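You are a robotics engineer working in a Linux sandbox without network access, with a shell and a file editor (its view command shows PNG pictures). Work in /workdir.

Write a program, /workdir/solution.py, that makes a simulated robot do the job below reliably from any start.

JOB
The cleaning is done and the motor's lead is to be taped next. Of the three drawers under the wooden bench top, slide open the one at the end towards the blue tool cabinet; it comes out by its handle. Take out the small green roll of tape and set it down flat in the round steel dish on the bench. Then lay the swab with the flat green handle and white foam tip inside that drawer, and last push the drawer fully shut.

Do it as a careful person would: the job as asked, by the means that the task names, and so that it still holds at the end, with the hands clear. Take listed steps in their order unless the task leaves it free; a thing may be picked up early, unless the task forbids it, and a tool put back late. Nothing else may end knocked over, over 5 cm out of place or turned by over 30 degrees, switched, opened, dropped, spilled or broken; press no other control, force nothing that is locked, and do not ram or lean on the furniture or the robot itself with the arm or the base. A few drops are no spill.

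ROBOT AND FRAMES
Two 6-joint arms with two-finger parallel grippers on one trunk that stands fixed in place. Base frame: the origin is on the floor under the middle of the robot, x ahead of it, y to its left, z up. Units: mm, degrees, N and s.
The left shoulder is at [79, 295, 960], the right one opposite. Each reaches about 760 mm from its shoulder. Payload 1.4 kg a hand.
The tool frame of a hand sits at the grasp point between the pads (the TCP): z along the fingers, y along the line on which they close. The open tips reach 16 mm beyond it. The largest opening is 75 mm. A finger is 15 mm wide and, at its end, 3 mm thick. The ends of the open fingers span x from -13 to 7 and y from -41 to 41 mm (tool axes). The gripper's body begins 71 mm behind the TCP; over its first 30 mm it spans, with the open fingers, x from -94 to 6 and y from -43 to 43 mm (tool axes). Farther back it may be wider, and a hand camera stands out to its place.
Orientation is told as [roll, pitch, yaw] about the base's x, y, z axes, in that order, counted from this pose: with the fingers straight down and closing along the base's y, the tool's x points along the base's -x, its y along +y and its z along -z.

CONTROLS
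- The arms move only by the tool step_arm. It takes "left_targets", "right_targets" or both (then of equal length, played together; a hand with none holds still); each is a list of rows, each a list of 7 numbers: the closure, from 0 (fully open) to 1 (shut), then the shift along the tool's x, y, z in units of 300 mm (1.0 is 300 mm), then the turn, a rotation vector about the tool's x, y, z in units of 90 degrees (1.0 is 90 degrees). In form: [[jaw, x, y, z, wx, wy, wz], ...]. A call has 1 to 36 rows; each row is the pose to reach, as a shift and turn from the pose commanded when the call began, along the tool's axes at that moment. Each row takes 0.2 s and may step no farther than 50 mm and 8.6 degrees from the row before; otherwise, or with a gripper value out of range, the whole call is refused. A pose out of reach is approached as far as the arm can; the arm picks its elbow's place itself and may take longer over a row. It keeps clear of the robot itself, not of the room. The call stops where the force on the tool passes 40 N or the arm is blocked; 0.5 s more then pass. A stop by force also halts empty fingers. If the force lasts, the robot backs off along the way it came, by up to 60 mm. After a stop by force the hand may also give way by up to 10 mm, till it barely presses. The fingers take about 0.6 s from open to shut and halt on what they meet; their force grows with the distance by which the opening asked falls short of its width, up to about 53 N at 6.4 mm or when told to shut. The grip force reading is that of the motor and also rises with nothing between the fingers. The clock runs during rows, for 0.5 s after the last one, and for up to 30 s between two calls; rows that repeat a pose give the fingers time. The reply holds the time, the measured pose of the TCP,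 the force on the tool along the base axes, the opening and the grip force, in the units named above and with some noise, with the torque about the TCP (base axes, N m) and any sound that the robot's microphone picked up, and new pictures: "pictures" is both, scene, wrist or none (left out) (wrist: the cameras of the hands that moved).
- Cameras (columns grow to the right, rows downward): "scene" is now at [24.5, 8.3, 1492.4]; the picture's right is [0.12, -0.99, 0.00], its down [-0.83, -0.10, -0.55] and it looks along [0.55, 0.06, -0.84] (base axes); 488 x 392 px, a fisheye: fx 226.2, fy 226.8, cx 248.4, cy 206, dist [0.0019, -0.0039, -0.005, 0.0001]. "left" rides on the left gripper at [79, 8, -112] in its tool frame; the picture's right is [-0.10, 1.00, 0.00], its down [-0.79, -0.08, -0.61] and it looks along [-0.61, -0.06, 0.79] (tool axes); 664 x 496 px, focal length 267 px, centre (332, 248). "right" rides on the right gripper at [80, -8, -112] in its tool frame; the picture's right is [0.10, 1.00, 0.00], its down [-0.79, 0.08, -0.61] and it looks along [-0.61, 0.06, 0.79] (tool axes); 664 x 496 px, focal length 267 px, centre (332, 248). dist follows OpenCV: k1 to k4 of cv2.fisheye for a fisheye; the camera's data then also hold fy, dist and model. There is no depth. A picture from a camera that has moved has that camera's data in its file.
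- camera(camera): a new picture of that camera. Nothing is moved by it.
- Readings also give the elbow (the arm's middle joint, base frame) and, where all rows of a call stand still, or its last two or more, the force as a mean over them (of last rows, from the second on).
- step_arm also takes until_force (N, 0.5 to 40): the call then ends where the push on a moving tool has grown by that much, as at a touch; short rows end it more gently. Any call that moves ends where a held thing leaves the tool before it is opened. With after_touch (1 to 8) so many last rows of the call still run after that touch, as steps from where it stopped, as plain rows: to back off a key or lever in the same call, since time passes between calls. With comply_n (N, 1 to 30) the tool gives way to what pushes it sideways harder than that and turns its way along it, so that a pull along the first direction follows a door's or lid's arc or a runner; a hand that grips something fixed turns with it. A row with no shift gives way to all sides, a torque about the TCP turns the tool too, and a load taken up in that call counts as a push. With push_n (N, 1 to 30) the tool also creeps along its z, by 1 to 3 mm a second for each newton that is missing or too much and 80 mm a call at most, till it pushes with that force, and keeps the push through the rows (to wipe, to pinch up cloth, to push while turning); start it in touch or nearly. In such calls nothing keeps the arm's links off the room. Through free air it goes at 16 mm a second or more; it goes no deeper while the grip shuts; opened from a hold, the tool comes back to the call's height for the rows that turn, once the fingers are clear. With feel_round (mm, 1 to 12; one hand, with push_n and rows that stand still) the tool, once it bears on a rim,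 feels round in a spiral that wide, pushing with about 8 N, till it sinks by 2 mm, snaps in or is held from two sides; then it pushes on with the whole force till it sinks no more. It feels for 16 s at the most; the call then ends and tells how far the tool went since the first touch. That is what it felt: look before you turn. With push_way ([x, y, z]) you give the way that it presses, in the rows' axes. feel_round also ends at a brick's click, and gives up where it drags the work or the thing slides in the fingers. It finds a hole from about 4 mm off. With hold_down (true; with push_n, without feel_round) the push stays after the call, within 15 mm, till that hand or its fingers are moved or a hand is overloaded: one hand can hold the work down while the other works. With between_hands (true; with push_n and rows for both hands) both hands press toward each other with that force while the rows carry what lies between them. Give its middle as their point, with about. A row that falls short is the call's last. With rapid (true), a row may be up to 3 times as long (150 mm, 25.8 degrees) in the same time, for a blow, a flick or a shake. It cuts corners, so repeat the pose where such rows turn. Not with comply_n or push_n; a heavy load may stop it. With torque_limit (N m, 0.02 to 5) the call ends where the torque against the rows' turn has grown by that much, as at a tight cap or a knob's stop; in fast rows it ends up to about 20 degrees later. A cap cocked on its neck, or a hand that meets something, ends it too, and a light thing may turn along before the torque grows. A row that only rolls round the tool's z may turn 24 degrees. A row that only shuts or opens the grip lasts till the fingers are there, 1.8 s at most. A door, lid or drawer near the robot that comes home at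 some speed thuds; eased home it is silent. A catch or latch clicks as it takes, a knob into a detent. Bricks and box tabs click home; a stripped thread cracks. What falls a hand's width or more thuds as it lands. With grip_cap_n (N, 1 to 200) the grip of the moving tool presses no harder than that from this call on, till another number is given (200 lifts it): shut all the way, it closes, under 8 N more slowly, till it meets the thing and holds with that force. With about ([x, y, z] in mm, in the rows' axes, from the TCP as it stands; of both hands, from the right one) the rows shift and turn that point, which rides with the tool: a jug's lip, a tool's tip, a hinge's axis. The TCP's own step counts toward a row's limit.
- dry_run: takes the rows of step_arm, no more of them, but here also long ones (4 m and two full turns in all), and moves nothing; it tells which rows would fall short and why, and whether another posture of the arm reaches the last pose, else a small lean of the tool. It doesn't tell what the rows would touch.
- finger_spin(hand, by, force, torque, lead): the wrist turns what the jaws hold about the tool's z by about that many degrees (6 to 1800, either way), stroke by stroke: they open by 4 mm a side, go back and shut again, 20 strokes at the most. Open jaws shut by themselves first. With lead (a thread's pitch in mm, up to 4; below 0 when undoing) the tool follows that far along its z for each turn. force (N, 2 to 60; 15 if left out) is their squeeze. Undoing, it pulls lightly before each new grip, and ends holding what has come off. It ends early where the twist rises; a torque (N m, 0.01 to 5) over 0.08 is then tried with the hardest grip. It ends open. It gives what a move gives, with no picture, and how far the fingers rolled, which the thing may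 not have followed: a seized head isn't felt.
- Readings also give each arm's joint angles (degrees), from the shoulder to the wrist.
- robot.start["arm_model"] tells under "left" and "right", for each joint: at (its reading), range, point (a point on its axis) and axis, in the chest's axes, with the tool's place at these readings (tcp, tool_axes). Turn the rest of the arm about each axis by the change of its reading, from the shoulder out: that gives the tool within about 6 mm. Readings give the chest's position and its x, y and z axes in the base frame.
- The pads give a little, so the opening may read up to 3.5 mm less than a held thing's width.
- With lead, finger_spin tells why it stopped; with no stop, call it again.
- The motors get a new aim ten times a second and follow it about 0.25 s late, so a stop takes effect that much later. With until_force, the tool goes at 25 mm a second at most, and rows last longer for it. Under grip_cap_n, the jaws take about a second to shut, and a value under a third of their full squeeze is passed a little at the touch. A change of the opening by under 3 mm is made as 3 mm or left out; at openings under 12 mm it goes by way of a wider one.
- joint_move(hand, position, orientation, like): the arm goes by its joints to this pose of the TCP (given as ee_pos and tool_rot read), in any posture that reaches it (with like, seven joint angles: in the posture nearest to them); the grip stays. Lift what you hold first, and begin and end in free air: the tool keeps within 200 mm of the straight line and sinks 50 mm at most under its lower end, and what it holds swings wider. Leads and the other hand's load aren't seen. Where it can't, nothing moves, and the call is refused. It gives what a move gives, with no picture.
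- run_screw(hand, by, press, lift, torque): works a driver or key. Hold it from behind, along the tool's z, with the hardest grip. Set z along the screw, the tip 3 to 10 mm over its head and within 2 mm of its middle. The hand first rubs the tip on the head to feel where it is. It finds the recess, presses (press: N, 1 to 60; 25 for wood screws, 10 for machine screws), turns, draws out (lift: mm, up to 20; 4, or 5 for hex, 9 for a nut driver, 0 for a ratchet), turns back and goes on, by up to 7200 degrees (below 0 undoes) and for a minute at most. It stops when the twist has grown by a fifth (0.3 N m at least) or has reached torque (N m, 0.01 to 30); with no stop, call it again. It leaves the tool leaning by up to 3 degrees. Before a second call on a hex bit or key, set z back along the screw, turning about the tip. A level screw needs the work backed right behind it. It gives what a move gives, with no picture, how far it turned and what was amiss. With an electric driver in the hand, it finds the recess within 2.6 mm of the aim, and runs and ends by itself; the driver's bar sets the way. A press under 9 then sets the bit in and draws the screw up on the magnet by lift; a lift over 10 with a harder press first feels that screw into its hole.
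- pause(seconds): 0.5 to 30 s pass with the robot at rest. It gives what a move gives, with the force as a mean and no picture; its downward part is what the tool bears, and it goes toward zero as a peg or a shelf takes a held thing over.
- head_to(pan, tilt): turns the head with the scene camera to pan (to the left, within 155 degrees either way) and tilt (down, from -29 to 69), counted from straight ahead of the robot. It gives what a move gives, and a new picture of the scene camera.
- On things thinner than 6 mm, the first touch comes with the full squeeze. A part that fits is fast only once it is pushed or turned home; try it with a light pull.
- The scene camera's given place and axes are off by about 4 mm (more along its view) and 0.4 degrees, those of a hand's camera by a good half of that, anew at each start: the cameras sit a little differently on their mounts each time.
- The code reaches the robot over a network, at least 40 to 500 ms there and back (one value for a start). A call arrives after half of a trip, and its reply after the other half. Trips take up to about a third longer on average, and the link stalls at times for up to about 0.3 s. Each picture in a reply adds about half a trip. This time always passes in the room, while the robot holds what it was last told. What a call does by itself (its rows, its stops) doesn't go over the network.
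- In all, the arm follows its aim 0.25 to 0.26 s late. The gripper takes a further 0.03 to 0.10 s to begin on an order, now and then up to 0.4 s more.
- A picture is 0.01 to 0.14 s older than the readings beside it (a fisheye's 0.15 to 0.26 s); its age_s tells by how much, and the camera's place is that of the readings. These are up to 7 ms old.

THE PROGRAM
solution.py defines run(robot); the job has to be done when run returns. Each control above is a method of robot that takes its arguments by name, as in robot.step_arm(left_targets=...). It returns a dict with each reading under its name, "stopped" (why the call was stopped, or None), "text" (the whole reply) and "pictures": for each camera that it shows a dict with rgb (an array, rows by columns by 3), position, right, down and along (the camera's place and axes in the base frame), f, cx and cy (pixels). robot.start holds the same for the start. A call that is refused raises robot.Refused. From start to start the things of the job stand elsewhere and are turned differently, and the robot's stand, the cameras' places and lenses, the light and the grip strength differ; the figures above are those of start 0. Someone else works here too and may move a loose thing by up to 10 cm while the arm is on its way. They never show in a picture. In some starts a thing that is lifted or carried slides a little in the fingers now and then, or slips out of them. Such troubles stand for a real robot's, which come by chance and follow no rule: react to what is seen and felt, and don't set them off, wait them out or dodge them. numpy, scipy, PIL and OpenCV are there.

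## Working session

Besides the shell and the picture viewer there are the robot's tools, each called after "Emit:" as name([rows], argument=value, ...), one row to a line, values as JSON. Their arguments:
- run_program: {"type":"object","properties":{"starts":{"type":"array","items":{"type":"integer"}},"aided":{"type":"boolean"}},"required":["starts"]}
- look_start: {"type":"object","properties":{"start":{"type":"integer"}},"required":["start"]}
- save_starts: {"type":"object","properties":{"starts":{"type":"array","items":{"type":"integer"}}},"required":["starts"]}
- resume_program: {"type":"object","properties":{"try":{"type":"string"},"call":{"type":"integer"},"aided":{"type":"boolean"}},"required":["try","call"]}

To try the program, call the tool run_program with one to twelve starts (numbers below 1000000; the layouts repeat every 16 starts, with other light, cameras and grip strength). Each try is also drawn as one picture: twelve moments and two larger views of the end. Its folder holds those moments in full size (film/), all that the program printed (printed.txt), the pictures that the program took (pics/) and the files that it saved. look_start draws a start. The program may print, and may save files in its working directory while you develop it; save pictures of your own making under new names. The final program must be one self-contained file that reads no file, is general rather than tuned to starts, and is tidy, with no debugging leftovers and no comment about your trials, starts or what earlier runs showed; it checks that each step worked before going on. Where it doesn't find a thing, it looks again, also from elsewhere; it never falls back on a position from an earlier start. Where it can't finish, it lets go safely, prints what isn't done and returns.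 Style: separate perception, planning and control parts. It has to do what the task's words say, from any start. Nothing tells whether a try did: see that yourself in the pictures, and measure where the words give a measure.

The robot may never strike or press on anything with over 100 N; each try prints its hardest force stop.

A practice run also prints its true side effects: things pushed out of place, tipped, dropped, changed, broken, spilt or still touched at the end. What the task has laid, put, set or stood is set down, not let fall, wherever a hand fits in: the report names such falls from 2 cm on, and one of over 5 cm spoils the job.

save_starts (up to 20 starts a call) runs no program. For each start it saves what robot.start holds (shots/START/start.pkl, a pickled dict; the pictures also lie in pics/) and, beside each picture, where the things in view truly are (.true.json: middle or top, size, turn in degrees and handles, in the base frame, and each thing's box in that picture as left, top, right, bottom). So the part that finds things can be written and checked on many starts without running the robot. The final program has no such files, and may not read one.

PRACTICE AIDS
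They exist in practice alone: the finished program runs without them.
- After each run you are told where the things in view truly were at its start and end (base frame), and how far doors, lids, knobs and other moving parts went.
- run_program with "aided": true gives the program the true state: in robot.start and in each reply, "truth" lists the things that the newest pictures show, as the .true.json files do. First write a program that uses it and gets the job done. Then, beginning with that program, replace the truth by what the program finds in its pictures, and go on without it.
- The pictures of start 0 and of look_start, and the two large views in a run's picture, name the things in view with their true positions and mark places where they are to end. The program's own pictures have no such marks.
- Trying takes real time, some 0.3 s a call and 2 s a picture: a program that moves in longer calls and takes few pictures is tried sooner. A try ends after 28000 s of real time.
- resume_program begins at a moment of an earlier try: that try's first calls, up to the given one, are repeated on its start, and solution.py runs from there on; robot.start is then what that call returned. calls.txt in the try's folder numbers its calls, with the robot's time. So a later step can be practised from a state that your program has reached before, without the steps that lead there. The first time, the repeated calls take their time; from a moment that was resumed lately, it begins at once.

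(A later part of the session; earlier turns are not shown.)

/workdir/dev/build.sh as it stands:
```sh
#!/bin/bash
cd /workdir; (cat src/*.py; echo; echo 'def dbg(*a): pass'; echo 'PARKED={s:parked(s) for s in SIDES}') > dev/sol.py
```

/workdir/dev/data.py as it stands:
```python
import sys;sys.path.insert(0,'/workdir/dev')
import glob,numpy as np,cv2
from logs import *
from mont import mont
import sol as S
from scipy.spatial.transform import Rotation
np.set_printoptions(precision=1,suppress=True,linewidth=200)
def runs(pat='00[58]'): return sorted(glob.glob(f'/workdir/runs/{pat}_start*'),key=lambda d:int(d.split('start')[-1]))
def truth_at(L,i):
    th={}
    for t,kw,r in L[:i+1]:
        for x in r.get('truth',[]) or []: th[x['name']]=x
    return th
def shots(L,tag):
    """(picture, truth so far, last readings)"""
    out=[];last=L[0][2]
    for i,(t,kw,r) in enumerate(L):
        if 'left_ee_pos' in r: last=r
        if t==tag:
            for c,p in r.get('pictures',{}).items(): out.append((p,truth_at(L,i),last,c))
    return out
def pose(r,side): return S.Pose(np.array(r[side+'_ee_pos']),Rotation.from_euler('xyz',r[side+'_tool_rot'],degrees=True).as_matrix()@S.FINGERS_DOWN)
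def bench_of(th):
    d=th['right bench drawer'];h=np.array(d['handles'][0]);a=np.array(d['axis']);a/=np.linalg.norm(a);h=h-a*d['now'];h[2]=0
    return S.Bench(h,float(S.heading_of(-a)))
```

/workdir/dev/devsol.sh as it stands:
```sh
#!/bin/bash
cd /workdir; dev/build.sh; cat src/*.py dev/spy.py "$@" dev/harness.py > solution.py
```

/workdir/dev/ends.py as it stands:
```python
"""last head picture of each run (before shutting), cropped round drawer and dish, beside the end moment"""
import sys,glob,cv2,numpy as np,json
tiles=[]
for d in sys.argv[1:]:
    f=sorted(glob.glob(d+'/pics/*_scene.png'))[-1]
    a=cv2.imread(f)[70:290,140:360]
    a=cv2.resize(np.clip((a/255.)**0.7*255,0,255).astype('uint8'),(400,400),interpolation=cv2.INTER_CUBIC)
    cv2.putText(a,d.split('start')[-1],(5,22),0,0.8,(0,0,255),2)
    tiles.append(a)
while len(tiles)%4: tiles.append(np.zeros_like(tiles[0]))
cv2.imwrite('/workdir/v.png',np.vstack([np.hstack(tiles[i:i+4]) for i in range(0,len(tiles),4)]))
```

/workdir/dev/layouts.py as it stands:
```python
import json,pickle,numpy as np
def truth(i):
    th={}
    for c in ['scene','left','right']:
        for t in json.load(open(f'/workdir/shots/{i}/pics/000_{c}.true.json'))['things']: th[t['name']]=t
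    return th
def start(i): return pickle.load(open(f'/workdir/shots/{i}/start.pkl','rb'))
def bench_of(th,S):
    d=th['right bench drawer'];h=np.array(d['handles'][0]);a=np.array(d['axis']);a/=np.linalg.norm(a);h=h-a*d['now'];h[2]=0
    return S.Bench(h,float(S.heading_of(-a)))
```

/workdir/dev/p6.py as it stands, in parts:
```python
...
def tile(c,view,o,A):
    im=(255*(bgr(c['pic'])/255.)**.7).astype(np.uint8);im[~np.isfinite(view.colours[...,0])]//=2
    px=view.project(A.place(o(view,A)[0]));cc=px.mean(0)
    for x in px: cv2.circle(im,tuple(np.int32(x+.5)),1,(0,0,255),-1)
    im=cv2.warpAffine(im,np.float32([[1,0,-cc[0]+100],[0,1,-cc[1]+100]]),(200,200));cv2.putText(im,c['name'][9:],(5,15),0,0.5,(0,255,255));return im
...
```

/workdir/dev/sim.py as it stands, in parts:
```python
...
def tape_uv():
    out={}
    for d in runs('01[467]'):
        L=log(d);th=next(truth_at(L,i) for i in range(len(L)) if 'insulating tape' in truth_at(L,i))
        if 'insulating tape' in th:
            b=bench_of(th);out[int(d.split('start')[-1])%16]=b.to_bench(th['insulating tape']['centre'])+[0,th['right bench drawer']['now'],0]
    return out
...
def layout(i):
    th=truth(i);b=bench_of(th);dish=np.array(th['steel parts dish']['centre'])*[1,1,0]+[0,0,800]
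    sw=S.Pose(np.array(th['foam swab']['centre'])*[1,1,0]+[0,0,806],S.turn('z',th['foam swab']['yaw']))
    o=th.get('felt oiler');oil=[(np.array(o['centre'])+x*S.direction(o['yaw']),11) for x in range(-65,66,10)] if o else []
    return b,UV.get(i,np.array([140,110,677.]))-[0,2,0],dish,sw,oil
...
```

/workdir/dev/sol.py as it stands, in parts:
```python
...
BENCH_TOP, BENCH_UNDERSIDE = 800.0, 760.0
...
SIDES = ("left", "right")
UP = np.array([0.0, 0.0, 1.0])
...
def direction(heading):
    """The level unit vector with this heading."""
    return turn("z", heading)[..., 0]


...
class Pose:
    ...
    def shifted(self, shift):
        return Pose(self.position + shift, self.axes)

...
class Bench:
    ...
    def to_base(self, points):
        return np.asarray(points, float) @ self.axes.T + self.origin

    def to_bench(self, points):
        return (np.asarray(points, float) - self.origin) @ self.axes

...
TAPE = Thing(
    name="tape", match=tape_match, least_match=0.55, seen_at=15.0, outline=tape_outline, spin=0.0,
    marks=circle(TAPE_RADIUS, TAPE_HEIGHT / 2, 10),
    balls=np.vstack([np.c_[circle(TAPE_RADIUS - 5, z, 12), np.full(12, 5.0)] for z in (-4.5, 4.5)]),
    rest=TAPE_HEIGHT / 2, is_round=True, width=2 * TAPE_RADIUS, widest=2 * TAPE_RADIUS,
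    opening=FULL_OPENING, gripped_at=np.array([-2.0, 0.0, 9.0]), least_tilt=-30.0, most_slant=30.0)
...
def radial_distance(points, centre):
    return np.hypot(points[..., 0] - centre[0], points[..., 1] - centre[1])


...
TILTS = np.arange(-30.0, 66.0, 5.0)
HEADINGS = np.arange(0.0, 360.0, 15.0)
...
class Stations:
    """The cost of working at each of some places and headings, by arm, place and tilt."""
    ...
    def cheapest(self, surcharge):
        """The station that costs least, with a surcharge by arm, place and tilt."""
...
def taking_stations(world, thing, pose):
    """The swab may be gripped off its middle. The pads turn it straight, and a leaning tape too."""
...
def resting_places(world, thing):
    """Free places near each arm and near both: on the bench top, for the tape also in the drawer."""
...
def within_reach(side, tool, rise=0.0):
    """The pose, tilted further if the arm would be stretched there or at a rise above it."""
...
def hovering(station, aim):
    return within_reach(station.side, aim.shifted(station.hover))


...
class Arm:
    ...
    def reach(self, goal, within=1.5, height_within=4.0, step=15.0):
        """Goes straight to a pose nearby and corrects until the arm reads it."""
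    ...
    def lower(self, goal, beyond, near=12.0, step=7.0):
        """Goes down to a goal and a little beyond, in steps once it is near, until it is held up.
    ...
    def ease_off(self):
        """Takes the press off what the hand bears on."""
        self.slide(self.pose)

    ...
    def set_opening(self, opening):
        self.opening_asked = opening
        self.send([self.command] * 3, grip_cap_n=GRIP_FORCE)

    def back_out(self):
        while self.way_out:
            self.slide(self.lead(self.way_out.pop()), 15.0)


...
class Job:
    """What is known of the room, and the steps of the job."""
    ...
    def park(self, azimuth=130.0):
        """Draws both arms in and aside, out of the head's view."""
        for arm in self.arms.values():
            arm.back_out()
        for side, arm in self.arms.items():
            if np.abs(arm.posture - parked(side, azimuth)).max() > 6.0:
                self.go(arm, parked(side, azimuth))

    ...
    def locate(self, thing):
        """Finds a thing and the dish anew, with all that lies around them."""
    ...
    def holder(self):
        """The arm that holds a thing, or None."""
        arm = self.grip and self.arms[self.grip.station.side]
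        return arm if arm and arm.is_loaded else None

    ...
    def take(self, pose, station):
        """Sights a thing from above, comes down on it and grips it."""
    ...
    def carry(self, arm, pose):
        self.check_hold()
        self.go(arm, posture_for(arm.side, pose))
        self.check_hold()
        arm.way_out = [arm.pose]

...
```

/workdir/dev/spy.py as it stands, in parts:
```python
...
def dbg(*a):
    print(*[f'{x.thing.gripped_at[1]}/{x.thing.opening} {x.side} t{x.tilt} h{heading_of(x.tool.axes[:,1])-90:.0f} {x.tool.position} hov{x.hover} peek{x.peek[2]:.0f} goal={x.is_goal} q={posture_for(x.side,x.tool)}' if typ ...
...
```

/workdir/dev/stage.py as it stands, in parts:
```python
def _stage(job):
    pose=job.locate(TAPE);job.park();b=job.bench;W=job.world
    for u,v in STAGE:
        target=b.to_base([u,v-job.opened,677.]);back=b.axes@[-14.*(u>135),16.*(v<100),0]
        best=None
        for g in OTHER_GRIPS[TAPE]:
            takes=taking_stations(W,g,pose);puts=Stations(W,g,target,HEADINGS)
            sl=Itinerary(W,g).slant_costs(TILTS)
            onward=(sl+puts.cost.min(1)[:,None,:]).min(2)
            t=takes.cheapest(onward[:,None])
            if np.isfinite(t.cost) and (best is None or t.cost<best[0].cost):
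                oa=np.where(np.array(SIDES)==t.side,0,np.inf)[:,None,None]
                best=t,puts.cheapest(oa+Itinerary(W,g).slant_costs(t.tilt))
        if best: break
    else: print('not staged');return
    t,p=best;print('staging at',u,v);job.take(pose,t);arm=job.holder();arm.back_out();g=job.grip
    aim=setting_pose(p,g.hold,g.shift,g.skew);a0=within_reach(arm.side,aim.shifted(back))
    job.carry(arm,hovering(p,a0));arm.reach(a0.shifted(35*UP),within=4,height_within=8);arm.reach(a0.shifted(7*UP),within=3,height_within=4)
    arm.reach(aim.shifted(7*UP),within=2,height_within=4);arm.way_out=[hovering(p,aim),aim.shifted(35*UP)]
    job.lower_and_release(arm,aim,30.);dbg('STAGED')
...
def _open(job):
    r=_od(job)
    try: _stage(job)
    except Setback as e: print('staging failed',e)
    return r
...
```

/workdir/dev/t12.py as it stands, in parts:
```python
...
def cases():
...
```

```bash
cd /workdir/dev; cat > stage2.py <<'E'

def _stage2(job,case):
    pose=job.locate(TAPE);job.park();b=job.bench;W=job.world
    d=b.to_bench(job.dish)
    free=resting_places(W,TAPE);top=[p for p in free if p[2]>BENCH_TOP]
    rot=0
    if case=='lean': places=[b.to_base([-102+66,138-job.opened,667.5+24+9.5])]
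    if case=='black': places=[b.to_base([99-25,257-25-job.opened,667.5+48+9.5])]
    if case=='rim': places=[job.dish+40*direction(h)+(27+9.5)*UP for h in range(0,360,45)]
    if case=='stand_b': places,rot=[p+21*UP for p in top],80
    if case=='stand_d': places,rot=[b.to_base([u,v-job.opened,667.5+31]) for u in (10,40) for v in (130,160,190)],80
    W0=replace(W,clutter=W.clutter[:1] if case!='stand_d' else W.clutter,dish=None if case=='rim' else W.dish)
    takes=taking_stations(W,TAPE,pose)
    puts=Stations(W0,TAPE,np.repeat(places,len(HEADINGS),0),np.tile(HEADINGS,len(places)))
    dd=np.abs(np.subtract.outer(TILTS,TILTS))
    sl=np.where(np.abs(dd-rot)<(3 if rot else 21),0.5*np.abs(dd-rot),np.inf)
    if rot: sl=np.where((dd>=80)&(dd<=95),0.,np.inf)
    onward=(sl+puts.cost.min(1)[:,None,:]).min(2)
    t=takes.cheapest(onward[:,None])
    if not np.isfinite(t.cost): print('not staged',case);return
    oa=np.where(np.array(SIDES)==t.side,0,np.inf)[:,None,None]
    p=puts.cheapest(oa+sl[list(TILTS).index(t.tilt)])
    print('staging',case,t.tilt,p.tilt);job.take(pose,t);arm=job.holder();arm.back_out();g=job.grip
    near=case in('lean','black','stand_d')
    aim=Pose(p.tool.position+(g.shift if near else 0),(g.skew if near else np.eye(3))@p.tool.axes)
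    aim=within_reach(arm.side,aim)
    job.grip=replace(g,hold=g.hold)
    job.carry(arm,hovering(p,aim).shifted(20*UP));arm.reach(aim.shifted(40*UP),within=3,height_within=8)
    arm.way_out=[hovering(p,aim),aim.shifted(45*UP)]
    print('lowered',arm.lower(aim,beyond=22. if rot else 6.));arm.ease_off();arm.set_opening(75.);arm.reply=arm.robot.pause(seconds=1.5)
    arm.back_out();r=arm.robot.camera(camera='scene')
    print('staged',[(x['centre'],x.get('tilt')) for x in r.get('truth',[]) if 'insulating' in x['name']]);dbg('STAGED')
_od=Job.open_drawer
def _open(job):
    r=_od(job)
    case=min(CASES,key=lambda c:radial_distance(job.bench.origin,c[0]))[1]
    try: _stage2(job,case)
    except Setback as e: print('staging failed',e)
    return r
Job.open_drawer=_open
E
cat > mkcases.py <<'E'
from sim import *
c=[(tuple(np.round(layout(int(a.split(':')[0]))[0].origin[:2]).tolist()),a.split(':')[1]) for a in sys.argv[1:]]
open('/workdir/dev/cases.py','w').write(f'\nCASES={c}\n');print(c)
E
python3 mkcases.py 0:lean 13:stand_d 6:rim 3:stand_b 2:black 12:stand_b; ./devsol.sh dev/cases.py dev/stage2.py; cat harness.py spy.py
```

```text
[((617.0, 121.0), 'lean'), ((474.0, 90.0), 'stand_d'), ((501.0, 422.0), 'rim'), ((582.0, 15.0), 'stand_b'), ((545.0, 19.0), 'black'), ((545.0, 90.0), 'stand_b')]

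_run=run
def run(robot):
    import traceback
    np.set_printoptions(precision=1,suppress=True,linewidth=220)
    spy=Spy(robot)
    oi=Setback.__init__
    def init(s,*a): dbg('SETBACK',*a);print(f'setback #{spy.n}:',*a);oi(s,*a)
    Setback.__init__=init
    spy.joints=[];osend=Arm.send
    def send(a,poses,**kw):
        q0,c0=a.posture,posture_for(a.side,a.command);r=osend(a,poses,**kw)
        spy.joints.append((spy.n,a.side,q0,c0,a.posture,posture_for(a.side,a.command),r,a.opening_asked,len(poses)));return r
    Arm.send=send
    try: _run(spy)
    except Exception: dbg(traceback.format_exc());print(traceback.format_exc()[-600:])
    finally: spy.save();_pickle.dump(spy.joints,open('joints.pkl','wb'));dbg('CPU',_time.process_time())

import pickle as _pickle, time as _time
_dbg=open('dbg.txt','w')
def dbg(*a):
    print(*[f'{x.thing.gripped_at[1]}/{x.thing.opening} {x.side} t{x.tilt} h{heading_of(x.tool.axes[:,1])-90:.0f} {x.tool.position} hov{x.hover} peek{x.peek[2]:.0f} goal={x.is_goal} q={posture_for(x.side,x.tool)}' if type(x).__name__=='Station' else round(float(x),2) if isinstance(x,(float,np.floating)) else x for x in a],file=_dbg,flush=True)
class Spy:
    """dev only: logs calls and keeps pictures"""
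    def __init__(s, robot, hide=False):
        s._r=robot; s.start=robot.start; s.Refused=robot.Refused; s.log=[('start',{},robot.start)]; s.n=0; s.tag=''; s.truth={}
        s._t(robot.start)
    def _t(s,r):
        for t in r.get('truth',[]) or []: s.truth[t['name']]=t
    def __getattr__(s,name):
        f=getattr(s._r,name)
        def call(**kw):
            r=f(**kw); s.n+=1; s._t(r)
            if name=='step_arm':
                sd='left' if 'left_targets' in kw else 'right'
                ex={k:v for k,v in kw.items() if not k.endswith('targets') and v!='none'}
                note=[l for l in r['text'].split('\n') if ':' not in l or len(l.split(':')[0])>24 and 'joints allow' not in l or l.startswith(('sound','heard'))]
                dbg(f"#{s.n} t={r['time_s']} {sd[0]} n={len(kw[sd+'_targets'])} p={r[sd+'_ee_pos']} F={r[sd+'_wrist_force']} o={r[sd+'_opening']} g={r[sd+'_finger_force']}",ex or '',r['stopped'] or '',note or '')
            elif name=='pause': dbg(f"#{s.n} pause t={r['time_s']}",r['left_ee_pos'],r['left_wrist_force'],r['right_ee_pos'],r['right_wrist_force'])
            else: dbg(f"#{s.n} {name} {({k:v for k,v in kw.items() if not k.endswith('targets')})}", r['text'][:200] if name=='dry_run' else '')
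            for t in r.get('truth',[]) or []:
                if t['name'] in('insulating tape','foam swab','steel parts dish'): dbg('     T',t['name'],t['centre'],t.get('yaw'),t.get('tilt'))
                if t['name']=='right bench drawer': dbg('     T drawer',t['now'])
            s.log.append((s.tag or name,dict(kw,n=s.n),r))
            return r
        return call
    def save(s):
        _pickle.dump(s.log,open('log.pkl','wb'))
```

Emit:
run_program(starts=[16,29,22,19,18,28], aided=true)

```text
start 16: the program ran to its end; ended at 417 s after 176 calls; force stops 0; side effects: none; picture: runs/039_start16/film.png
truly, at the start (base frame, mm): right bench drawer middle [750.0, 254.0, 691.0], slid to 0.0 (shut 0.0, open 330.0); steel parts dish middle [691.0, 347.0, 813.0], turned 125.0 degrees; foam swab middle [439.0, 443.0, 806.0], turned -30.0 degrees
truly, at the end (base frame, mm): right bench drawer middle [750.0, 254.0, 691.0], slid to -0.0 (shut 0.0, open 330.0); insulating tape middle [709.0, 349.0, 813.0], turned 76.0 degrees; steel parts dish middle [694.0, 347.0, 813.0], turned 124.0 degrees
truly, parts that move: right bench drawer slides from 0 (shut) to 330 (open) mm: 0 at the start, 0 to 294.2 on the way, -0 at the end; middle bench drawer slides from 0 (shut) to 330 (open) mm: 0 at the start, 0 to 0 on the way, 0 at the end; left bench drawer slides from 0 (shut) to 330 (open) mm: 0 at the start, 0 to 0 on the way, 0 at the end
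staging lean 30.0 30.0
lowered -1.4869416603124819
staged [([493.0, 35.0, 692.0], 32)]
setback #73: the tape is not where it was
Done: the tape is in the dish, and the swab is in the shut drawer.

start 29: the program ran to its end; ended at 847 s after 290 calls; force stops 0; side effects: none; picture: runs/039_start29/film.png
truly, at the start (base frame, mm): right bench drawer middle [607.0, -43.0, 691.0], slid to 0.0 (shut 0.0, open 330.0); steel parts dish middle [630.0, -128.0, 813.0], turned 69.0 degrees; foam swab middle [451.0, -119.0, 806.0], turned -101.0 degrees; felt oiler middle [542.0, -275.0, 807.0], turned -132.0 degrees; new belt clip middle [675.0, -414.0, 810.0], turned -135.0 degrees
truly, at the end (base frame, mm): right bench drawer middle [607.0, -43.0, 691.0], slid to 0.0 (shut 0.0, open 330.0); insulating tape middle [629.0, -131.0, 813.0], turned -96.0 degrees; steel parts dish middle [630.0, -128.0, 813.0], turned 69.0 degrees
truly, parts that move: right bench drawer slides from 0 (shut) to 330 (open) mm: 0 at the start, 0 to 303.8 on the way, 0 at the end; middle bench drawer slides from 0 (shut) to 330 (open) mm: 0 at the start, 0 to 0 on the way, 0 at the end
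staging stand_d -30.0 50.0
lowered 4.629073059842881
staged [([362.0, 196.0, 699.0], 90)]
setback #92: the tape is not where it was
setback #129: the tape is not where it was
Done: the tape is in the dish, and the swab is in the shut drawer.

start 22: the program ran to its end; ended at 369 s after 163 calls; force stops 0; side effects: none; picture: runs/039_start22/film.png
truly, at the start (base frame, mm): right bench drawer middle [501.0, 610.0, 691.0], slid to 0.0 (shut 0.0, open 330.0); steel parts dish middle [206.0, 627.0, 813.0], turned -12.0 degrees; foam swab middle [307.0, 497.0, 806.0], turned 11.0 degrees; star screwdriver middle [116.0, 735.0, 813.0], turned 90.0 degrees; middle bench drawer middle [80.0, 610.0, 691.0], slid to 0.0 (shut 0.0, open 330.0); felt oiler middle [426.0, 728.0, 807.0], turned 3.0 degrees; carriage motor middle [110.0, 955.0, 859.0], turned 0.0 degrees
truly, at the end (base frame, mm): right bench drawer middle [501.0, 610.0, 691.0], slid to -0.0 (shut 0.0, open 330.0); insulating tape middle [208.0, 636.0, 813.0], turned 179.0 degrees; steel parts dish middle [205.0, 628.0, 813.0], turned -14.0 degrees; middle bench drawer middle [80.0, 610.0, 691.0], slid to 0.0 (shut 0.0, open 330.0); left bench drawer middle [-341.0, 610.0, 691.0], slid to 0.0 (shut 0.0, open 330.0)
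truly, parts that move: right bench drawer slides from 0 (shut) to 330 (open) mm: 0 at the start, 0 to 292.7 on the way, -0 at the end; middle bench drawer slides from 0 (shut) to 330 (open) mm: 0 at the start, 0 to 0 on the way, 0 at the end; left bench drawer slides from 0 (shut) to 330 (open) mm: 0 at the start, 0 to 0 on the way, 0 at the end; motor pulley turns from 0 (shut) to 360 (open) degrees: -0 at the start, -0 to -0 on the way, -0 at the end
staging rim -5.0 -5.0
lowered None
staged [([190.0, 627.0, 813.0], 0)]
Done: the tape is in the dish, and the swab is in the shut drawer.

start 19: the program ran to its end; ended at 537 s after 203 calls; force stops 0; side effects: none; picture: runs/039_start19/film.png
truly, at the start (base frame, mm): right bench drawer middle [715.0, 148.0, 691.0], slid to 0.0 (shut 0.0, open 330.0); steel parts dish middle [650.0, 396.0, 813.0], turned -54.0 degrees; foam swab middle [430.0, 236.0, 806.0], turned 114.0 degrees; star screwdriver middle [531.0, 509.0, 813.0], turned 45.0 degrees; middle bench drawer middle [417.0, 445.0, 691.0], slid to 0.0 (shut 0.0, open 330.0); sponge middle [343.0, 767.0, 816.0]; left bench drawer middle [119.0, 743.0, 691.0], slid to 0.0 (shut 0.0, open 330.0)
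truly, at the end (base frame, mm): right bench drawer middle [715.0, 148.0, 691.0], slid to -0.0 (shut 0.0, open 330.0); insulating tape middle [657.0, 400.0, 813.0], turned -118.0 degrees; steel parts dish middle [656.0, 400.0, 813.0], turned -57.0 degrees; foam swab middle [706.0, 65.0, 674.0], turned 149.0 degrees; left bench drawer middle [119.0, 743.0, 691.0], slid to 0.0 (shut 0.0, open 330.0)
truly, parts that move: right bench drawer slides from 0 (shut) to 330 (open) mm: 0 at the start, 0 to 308.4 on the way, -0 at the end; middle bench drawer slides from 0 (shut) to 330 (open) mm: 0 at the start, 0 to 0 on the way, 0 at the end; left bench drawer slides from 0 (shut) to 330 (open) mm: 0 at the start, 0 to 0 on the way, 0 at the end; volts dial turns from 0 (shut) to 240 (open) degrees: 0 at the start, 0 to 0 on the way, 0 at the end; motor pulley turns from 0 (shut) to 360 (open) degrees: -0 at the start, -0 to -0 on the way, -0 at the end
staging stand_b -30.0 50.0
lowered 3.9350570258025073
staged [([525.0, 165.0, 831.0], 90)]
setback #91: the tape is not where it was
setback #139: the swab is not where it was
Done: the tape is in the dish, and the swab is in the shut drawer.

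start 18: the program ran to its end; ended at 470 s after 184 calls; force stops 0; side effects: none; picture: runs/039_start18/film.png
truly, at the start (base frame, mm): right bench drawer middle [678.0, -114.0, 691.0], slid to 0.0 (shut 0.0, open 330.0); steel parts dish middle [660.0, -36.0, 813.0], turned -147.0 degrees; foam swab middle [565.0, -174.0, 806.0], turned 41.0 degrees
truly, at the end (base frame, mm): right bench drawer middle [678.0, -114.0, 691.0], slid to -0.0 (shut 0.0, open 330.0); insulating tape middle [657.0, -36.0, 813.0], turned -122.0 degrees; steel parts dish middle [663.0, -33.0, 813.0], turned -148.0 degrees
truly, parts that move: right bench drawer slides from 0 (shut) to 330 (open) mm: 0 at the start, 0 to 303.3 on the way, -0 at the end; middle bench drawer slides from 0 (shut) to 330 (open) mm: 0 at the start, 0 to 0 on the way, 0 at the end
staging black 10.0 10.0
lowered -0.3712719269809668
staged [([442.0, 16.0, 725.0], 0)]
setback #64: the tape is not where it was
setback #118: the swab is not where it was
Done: the tape is in the dish, and the swab is in the shut drawer.

start 28: the program ran to its end; ended at 645 s after 231 calls; force stops 0; side effects: none; picture: runs/039_start28/film.png
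truly, at the start (base frame, mm): right bench drawer middle [678.0, -43.0, 691.0], slid to 0.0 (shut 0.0, open 330.0); steel parts dish middle [680.0, -141.0, 813.0], turned 133.0 degrees; foam swab middle [528.0, -110.0, 806.0], turned -138.0 degrees; felt oiler middle [612.0, -276.0, 807.0], turned -132.0 degrees
truly, at the end (base frame, mm): right bench drawer middle [678.0, -43.0, 691.0], slid to -0.0 (shut 0.0, open 330.0); insulating tape middle [670.0, -143.0, 813.0], turned -27.0 degrees; steel parts dish middle [679.0, -141.0, 813.0], turned 132.0 degrees
truly, parts that move: right bench drawer slides from 0 (shut) to 330 (open) mm: 0 at the start, 0 to 283.2 on the way, -0 at the end
staging stand_b -30.0 50.0
lowered 4.53505702580253
staged [([602.0, -9.0, 831.0], 90)]
setback #88: the tape is not where it was
Done: the tape is in the dish, and the swab is in the shut drawer.
```

```bash
cd /workdir; cat dev/show.sh; grep -v "^#" runs/039_start29/dbg.txt | grep -v "   fit" | sed -n 1,140p | cut -c1-200 | grep -v "T steel\|T foam\|T drawer"
```

```text
#!/bin/bash
# usage: show.sh run [from] [to]   (truth lines only where they change)
f=/workdir/runs/$1/dbg.txt
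awk -v a=${2:-0} -v b=${3:-9999} '/^#/{n=substr($1,2)+0} /^     T/{k=$2 $3; if($2=="drawer")k="d"; if(last[k]==$0)next; last[k]=$0} n>=a&&n<=b' $f | sed "s/{'grip_cap_n': 30.0}/CAP/; s/(the readings are from.*//; s/joint_move.*/joint_move/; s/, / /g; s/insulating //; s/steel parts //; s/foam //" | cut -c1-200
CAMERAS {'left': array([0.5, 2.2, 1. ]), 'right': array([-1.6, -1.2, -0.9])}
DECOYS [array([1271.2,  332.7,  809.5])]
STROKE left 310.0
HANDLE [ 6.3 -5.9  1.7] [-0.1  0.4 -0.8]
     T insulating tape [299.0, 153.0, 677.0] -137.0 0
OPENED 305.76
TAKE 0.0/75.0 left t-30.0 h15 [305.3 158.  685.8] hov[ 0.  0. 70.] peek34 goal=False q=[-17.   64.3  91.9  49.8 -15.4 -28.4]
     T insulating tape [299.0, 153.0, 677.0] -137.0 0
     T insulating tape [299.0, 153.0, 677.0] -137.0 0
     T insulating tape [299.0, 153.0, 677.0] -137.0 0
SEEN tape [297.9 152.2 680.8] 0.0 [-1.3  1.6  0.5]
     T insulating tape [299.0, 153.0, 677.0] -137.0 0
     T insulating tape [299.0, 153.0, 677.0] -137.0 0
     T insulating tape [299.0, 153.0, 677.0] -137.0 0
     T insulating tape [299.0, 153.0, 677.0] -137.0 0
     T insulating tape [299.0, 153.0, 677.0] -137.0 0
SEEN tape [296.6 150.4 678.9] -0.0 [-1.1  1.1  0.7]
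     T insulating tape [299.0, 153.0, 677.0] -137.0 0
     T insulating tape [299.0, 153.0, 677.0] -137.0 0
     T insulating tape [299.0, 153.0, 677.0] -137.0 0
     T insulating tape [299.0, 153.0, 677.0] -137.0 0
     T insulating tape [299.0, 153.0, 677.0] -137.0 0
```

```bash
cd /workdir; for r in 19 18; do echo == $r; grep -n "T foam\|LOCATED\|SETBACK\|GLIMPSE\|TAKE" runs/039_start$r/dbg.txt | cut -c1-180 | uniq -f1; done; python3 dev/ends.py runs/039_start*
```

```text
== 19
7:     T foam swab [430.0, 236.0, 806.0] 114.0 1
114:TAKE 0.0/75.0 right t-30.0 h-240 [ 507.2 -164.6  685.8] hov[ 0.  0. 70.] peek34 goal=False q=[ 31.9  70.2  75.3  35.6 -30.  -87.8]
119:     T foam swab [430.0, 236.0, 806.0] 114.0 1
427:LOCATED tape [533.8 182.  809.5] 0.0 [651.1 397.9 800. ]
432:     T foam swab [430.0, 236.0, 806.0] 114.0 1
433:TAKE 0.0/75.0 left t30.0 h-15 [527.7 183.6 816.9] hov[-11.8   3.2  70. ] peek34 goal=False q=[-13.9  37.3  95.7  17.   -0.6   1. ]
438:     T foam swab [430.0, 236.0, 806.0] 114.0 1
452:GLIMPSE (array([532.5, 159.2, 831.5]), array([0.7, 0.7, 0.1]))
453:SETBACK the tape is not where it was
458:     T foam swab [430.0, 236.0, 806.0] 114.0 1
465:LOCATED tape [532.5 159.2 831.5] 47.71 [650.8 397.4 800. ]
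466:TAKE 0.0/75.0 left t-30.0 h-132 [530.7 157.1 840.3] hov[-8.2 -9.1 70. ] peek34 goal=False q=[-30.9  47.5  80.3  45.7  29.3 103.1]
471:     T foam swab [430.0, 236.0, 806.0] 114.0 1
676:LOCATED swab [427.4 241.1 806. ] 115.6 [658.2 401.5 800. ]
677:TAKE 0.0/44.0 left t30.0 h-64 [425.  246.1 816.9] hov[-5.3 11.  70. ] peek27 goal=False q=[ -2.2  22.9 117.   25.  -26.2  58.7]
682:     T foam swab [430.0, 236.0, 806.0] 114.0 1
709:     T foam swab [519.0, 205.0, 806.0] 106.0 1
722:GLIMPSE False
723:SETBACK the swab is not where it was
728:     T foam swab [519.0, 205.0, 806.0] 106.0 1
745:LOCATED swab [518.2 210.1 806. ] 105.6 [658.6 401.3 800. ]
746:TAKE 0.0/44.0 left t30.0 h-74 [516.7 215.4 816.9] hov[-3.3 11.8 70. ] peek27 goal=False q=[ -5.3  42.8  83.9  41.6 -27.8  66.2]
751:     T foam swab [519.0, 205.0, 806.0] 106.0 1
846:     T foam swab [517.0, 203.0, 806.0] 106.0 1
851:     T foam swab [520.0, 203.0, 836.0] 106.0 2
856:     T foam swab [518.0, 214.0, 880.0] 106.0 2
862:     T foam swab [492.0, -152.0, 758.0] 149.0 29
867:     T foam swab [484.0, -145.0, 700.0] 150.0 29
872:     T foam swab [488.0, -147.0, 682.0] 150.0 29
877:     T foam swab [488.0, -148.0, 679.0] 149.0 29
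882:     T foam swab [488.0, -148.0, 678.0] 149.0 30
887:     T foam swab [490.0, -149.0, 678.0] 149.0 30
893:     T foam swab [490.0, -150.0, 678.0] 149.0 30
898:     T foam swab [488.0, -153.0, 674.0] 149.0 1
925:LOCATED swab [ 488.4 -152.9  673.5] 150.6 [658.6 401.3 800. ]
930:     T foam swab [488.0, -153.0, 674.0] 149.0 1
972:     T foam swab [565.0, -76.0, 674.0] 149.0 1
977:     T foam swab [641.0, 0.0, 674.0] 149.0 1
982:     T foam swab [677.0, 36.0, 674.0] 149.0 1
987:     T foam swab [706.0, 65.0, 674.0] 149.0 1
== 18
7:     T foam swab [565.0, -174.0, 806.0] 41.0 1
114:TAKE 0.0/75.0 right t10.0 h60 [386.   79.5 685.5] hov[ 0.  0. 70.] peek34 goal=False q=[ 49.6  73.3  55.2  41.6   1.8 -10.2]
119:     T foam swab [565.0, -174.0, 806.0] 41.0 1
289:LOCATED tape [463.6  13.8 677. ] 0.0 [643.  -36.9 800. ]
290:TAKE 0.0/75.0 left t35.0 h-105 [465.3  20.4 684.1] hov[ 0.  0. 90.] peek34 goal=False q=[-27.9  65.9  74.1  31.1 -34.   74.4]
295:     T foam swab [565.0, -174.0, 806.0] 41.0 1
314:GLIMPSE (array([448.1,  17.7, 728.1]), array([0., 0., 1.]))
315:SETBACK the tape is not where it was
320:     T foam swab [565.0, -174.0, 806.0] 41.0 1
332:LOCATED tape [448.1  17.7 728.1] 147.75 [643.4 -37.  800. ]
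333:TAKE 0.0/75.0 right t35.0 h-2 [441.3  18.  735.2] hov[ 0.  0. 70.] peek34 goal=False q=[ 44.9  51.7  91.4  11.4 -24.8  41.4]
338:     T foam swab [565.0, -174.0, 806.0] 41.0 1
563:LOCATED swab [ 558.9 -171.9  806. ] 40.66 [647.7 -35.  800. ]
564:TAKE 0.0/44.0 right t15.0 h41 [ 556.8 -173.8  817.2] hov[-4.8 -4.1 70. ] peek27 goal=False q=[ 14.2  58.6  53.5  54.4   6.6 -25.6]
569:     T foam swab [565.0, -174.0, 806.0] 41.0 1
596:     T foam swab [524.0, -150.0, 806.0] 57.0 1
614:GLIMPSE False
615:SETBACK the swab is not where it was
620:     T foam swab [524.0, -150.0, 806.0] 57.0 1
637:LOCATED swab [ 518.8 -149.7  806. ] 55.66 [648.  -34.5 800. ]
638:TAKE 0.0/44.0 right t10.0 h56 [ 517.7 -151.3  817.1] hov[-2.4 -3.5 70. ] peek27 goal=False q=[ 19.   54.7  60.7  56.5   5.9 -36.2]
643:     T foam swab [524.0, -150.0, 806.0] 57.0 1
723:     T foam swab [519.0, -147.0, 806.0] 58.0 1
728:     T foam swab [524.0, -153.0, 839.0] 58.0 1
733:     T foam swab [519.0, -155.0, 880.0] 58.0 4
739:     T foam swab [377.0, 106.0, 764.0] 44.0 8
744:     T foam swab [369.0, 93.0, 701.0] 44.0 4
749:     T foam swab [376.0, 102.0, 690.0] 44.0 6
754:     T foam swab [370.0, 94.0, 680.0] 44.0 5
759:     T foam swab [373.0, 98.0, 679.0] 44.0 5
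764:     T foam swab [373.0, 98.0, 677.0] 44.0 4
769:     T foam swab [373.0, 98.0, 675.0] 44.0 2
790:     T foam swab [373.0, 98.0, 674.0] 44.0 1
817:LOCATED swab [367.2  97.2 673.5] 45.66 [647.2 -34.9 800. ]
822:     T foam swab [373.0, 98.0, 674.0] 44.0 1
874:     T foam swab [450.0, 21.0, 674.0] 44.0 1
879:     T foam swab [525.0, -54.0, 674.0] 44.0 1
884:     T foam swab [553.0, -82.0, 674.0] 44.0 1
889:     T foam swab [588.0, -116.0, 674.0] 44.0 1
894:     T foam swab [587.0, -116.0, 674.0] 44.0 1
899:     T foam swab [588.0, -116.0, 674.0] 44.0 1
```

```bash
cd /workdir; grep -a "LOCATED\|SETBACK\|GLIMPSE\|TAKE\|PUT\|SEEN\|OFFSET\|LOWERED\|T insul\|DISH\|STAGED\|STROKE" runs/039_start29/dbg.txt | cut -c1-180 | uniq | sed -n 18,140p
```

```text
     T insulating tape [375.0, 183.0, 700.0] -84.0 81
     T insulating tape [375.0, 183.0, 699.0] -80.0 82
     T insulating tape [376.0, 183.0, 700.0] -80.0 82
     T insulating tape [368.0, 187.0, 699.0] -58.0 90
     T insulating tape [362.0, 196.0, 699.0] -58.0 90
STAGED
     T insulating tape [362.0, 196.0, 699.0] -58.0 90
LOCATED tape [384.5 212.2 677. ] 0.0 [ 631.5 -125.3  800. ]
     T insulating tape [362.0, 196.0, 699.0] -58.0 90
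TAKE 0.0/75.0 right t30.0 h45 [380.1 207.8 684.4] hov[ 0.  0. 70.] peek34 goal=False q=[58.8 82.1 40.5 28.2 -6.8 12. ]
     T insulating tape [362.0, 196.0, 699.0] -58.0 90
GLIMPSE None
SETBACK the tape is not where it was
     T insulating tape [362.0, 196.0, 699.0] -58.0 90
LOCATED tape [384.8 211.1 677. ] 0.0 [ 631.6 -125.5  800. ]
     T insulating tape [362.0, 196.0, 699.0] -58.0 90
TAKE 0.0/75.0 right t40.0 h15 [377.7 209.2 683.6] hov[ 0.  0. 70.] peek34 goal=False q=[ 63.3  80.8  45.9  24.1 -28.7  40.6]
     T insulating tape [362.0, 196.0, 699.0] -58.0 90
GLIMPSE (array([360.1, 207.9, 698.8]), array([0.9, 0.5, 0. ]))
SETBACK the tape is not where it was
     T insulating tape [362.0, 196.0, 699.0] -58.0 90
LOCATED tape [360.1 207.9 698.8] 30.81 [ 632.3 -125.5  800. ]
     T insulating tape [362.0, 196.0, 699.0] -58.0 90
TAKE 0.0/75.0 left t-30.0 h31 [362.4 209.4 707.6] hov[ 0.  0. 70.] peek34 goal=False q=[ -4.   64.7  83.3  57.3 -16.6 -31.1]
     T insulating tape [362.0, 196.0, 699.0] -58.0 90
SEEN tape [356.1 194.3 695.2] 30.81 [ 0.3 -3.5  0.7]
     T insulating tape [362.0, 196.0, 699.0] -58.0 90
SEEN tape [360.3 194.9 699.9] 30.81 [-0.9 -2.   1.8]
     T insulating tape [362.0, 196.0, 699.0] -58.0 90
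OFFSET None [ 6.1  1.3 -2.4]
     T insulating tape [362.0, 195.0, 698.0] -58.0 90
     T insulating tape [360.0, 195.0, 743.0] -58.0 90
     T insulating tape [359.0, 195.0, 776.0] -59.0 89
PUT 0.0/75.0 left t50.0 h-30 [523.9  -7.7 815. ] hov[-16.3   9.4  70. ] peek55 goal=False q=[-34.3  42.7  97.8 -10.4   3.3  -2.8]
     T insulating tape [526.0, -4.0, 896.0] -75.0 171
     T insulating tape [538.0, -12.0, 843.0] -75.0 169
     T insulating tape [535.0, -9.0, 816.0] -75.0 168
     T insulating tape [538.0, -13.0, 815.0] -75.0 170
     T insulating tape [545.0, -17.0, 814.0] -75.0 171
LOWERED 6.26
     T insulating tape [545.0, -17.0, 814.0] -75.0 171
     T insulating tape [548.0, -17.0, 809.0] -80.0 180
LOCATED tape [555.9 -14.5 809.5] 0.0 [ 631.7 -126.   800. ]
TAKE 0.0/75.0 right t30.0 h30 [550.6 -17.6 816.9] hov[-10.6  -6.1  70. ] peek34 goal=False q=[29.9 56.1 61.5 32.4  0.  -0.1]
     T insulating tape [548.0, -17.0, 809.0] -80.0 180
SEEN tape [546.4 -13.2 811.9] -0.0 [ 0.9 -1.6  0.5]
     T insulating tape [548.0, -17.0, 809.0] -80.0 180
SEEN tape [548.2 -13.3 812.5] -0.0 [ 1.  -2.1  0.5]
     T insulating tape [548.0, -17.0, 809.0] -80.0 180
OFFSET -0.82 [-2.3  0.5  9. ]
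     T insulating tape [552.0, -17.0, 810.0] -80.0 180
     T insulating tape [549.0, -19.0, 841.0] -80.0 179
     T insulating tape [536.0, -26.0, 881.0] -80.0 179
PUT 0.0/75.0 right t30.0 h15 [ 625.7 -127.6  818.9] hov[-11.8  -3.2  70. ] peek70 goal=True q=[17.1 64.5 44.8 40.7 -1.1  1.8]
     T insulating tape [622.0, -127.0, 897.0] -95.0 179
     T insulating tape [623.0, -127.0, 896.0] -95.0 179
DISH (array([-2.8, -0.4, 14. ]), array([  0.4,  -1. , -14.4])) (array([ 628.5, -127.8,  802.2]), array([ 0.2, -1. , -0.2]))
     T insulating tape [622.0, -131.0, 855.0] -96.0 178
DISH (array([-2.6, -0.5, 14.4]), array([  0. ,   0.2, -15.2])) (array([ 628.4, -127.1,  801.1]), array([-0. , -1.9, -0. ]))
     T insulating tape [621.0, -133.0, 817.0] -95.0 177
     T insulating tape [628.0, -131.0, 814.0] -95.0 179
     T insulating tape [630.0, -131.0, 814.0] -96.0 180
     T insulating tape [630.0, -130.0, 814.0] -95.0 180
LOWERED -1.86
     T insulating tape [629.0, -131.0, 814.0] -95.0 180
     T insulating tape [629.0, -131.0, 813.0] -95.0 180
     T insulating tape [629.0, -131.0, 813.0] -96.0 180
LOCATED swab [ 457.9 -116.8  806. ] -99.46 [ 632.3 -126.7  800. ]
TAKE 0.0/44.0 right t5.0 h81 [ 457.8 -117.8  817. ] hov[-0.4 -2.1 70. ] peek27 goal=False q=[ 27.7  46.6  75.9  54.5   4.  -52.8]
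     T insulating tape [629.0, -131.0, 813.0] -96.0 180
SEEN swab [ 445.5 -117.1  811.1] -101.7 [-1.9 -4.9 -0.6]
     T insulating tape [629.0, -131.0, 813.0] -96.0 180
SEEN swab [ 449.7 -118.2  810.1] -101.79 [-2.2 -4.1 -0.8]
     T insulating tape [629.0, -131.0, 813.0] -96.0 180
OFFSET -2.82 [-2.  -2.1  8.3]
     T insulating tape [629.0, -131.0, 813.0] -96.0 180
PUT -4.804946951104391e-15/44.0 right t5.0 h31 [293.4 132.2 684.4] hov[ 0.  0. 70.] peek27 goal=True q=[59.9 76.6 49.  50.1 -2.5 29.3]
     T insulating tape [629.0, -131.0, 813.0] -96.0 180
LOWERED 8.89
     T insulating tape [629.0, -131.0, 813.0] -96.0 180
LOCATED swab [309.  130.8 673.5] -149.46 [ 632.1 -126.8  800. ]
     T insulating tape [629.0, -131.0, 813.0] -96.0 180
```

View /workdir/v.png

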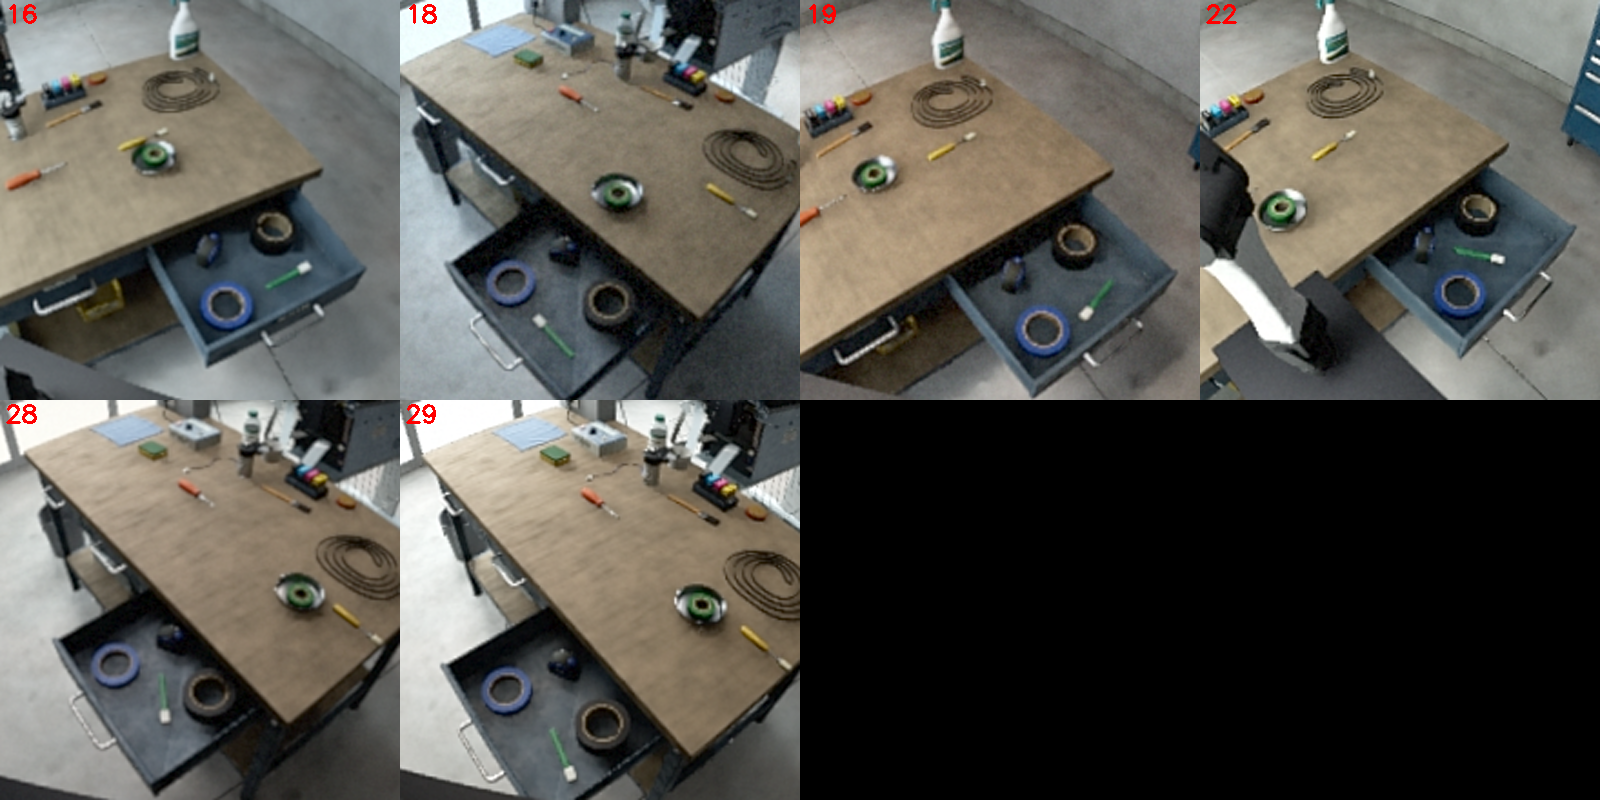

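```bash
cd /workdir/dev; cp -r /workdir/src /tmp/src_v23b; ./devsol.sh dev/drop.py
```

```text
(no output)
```

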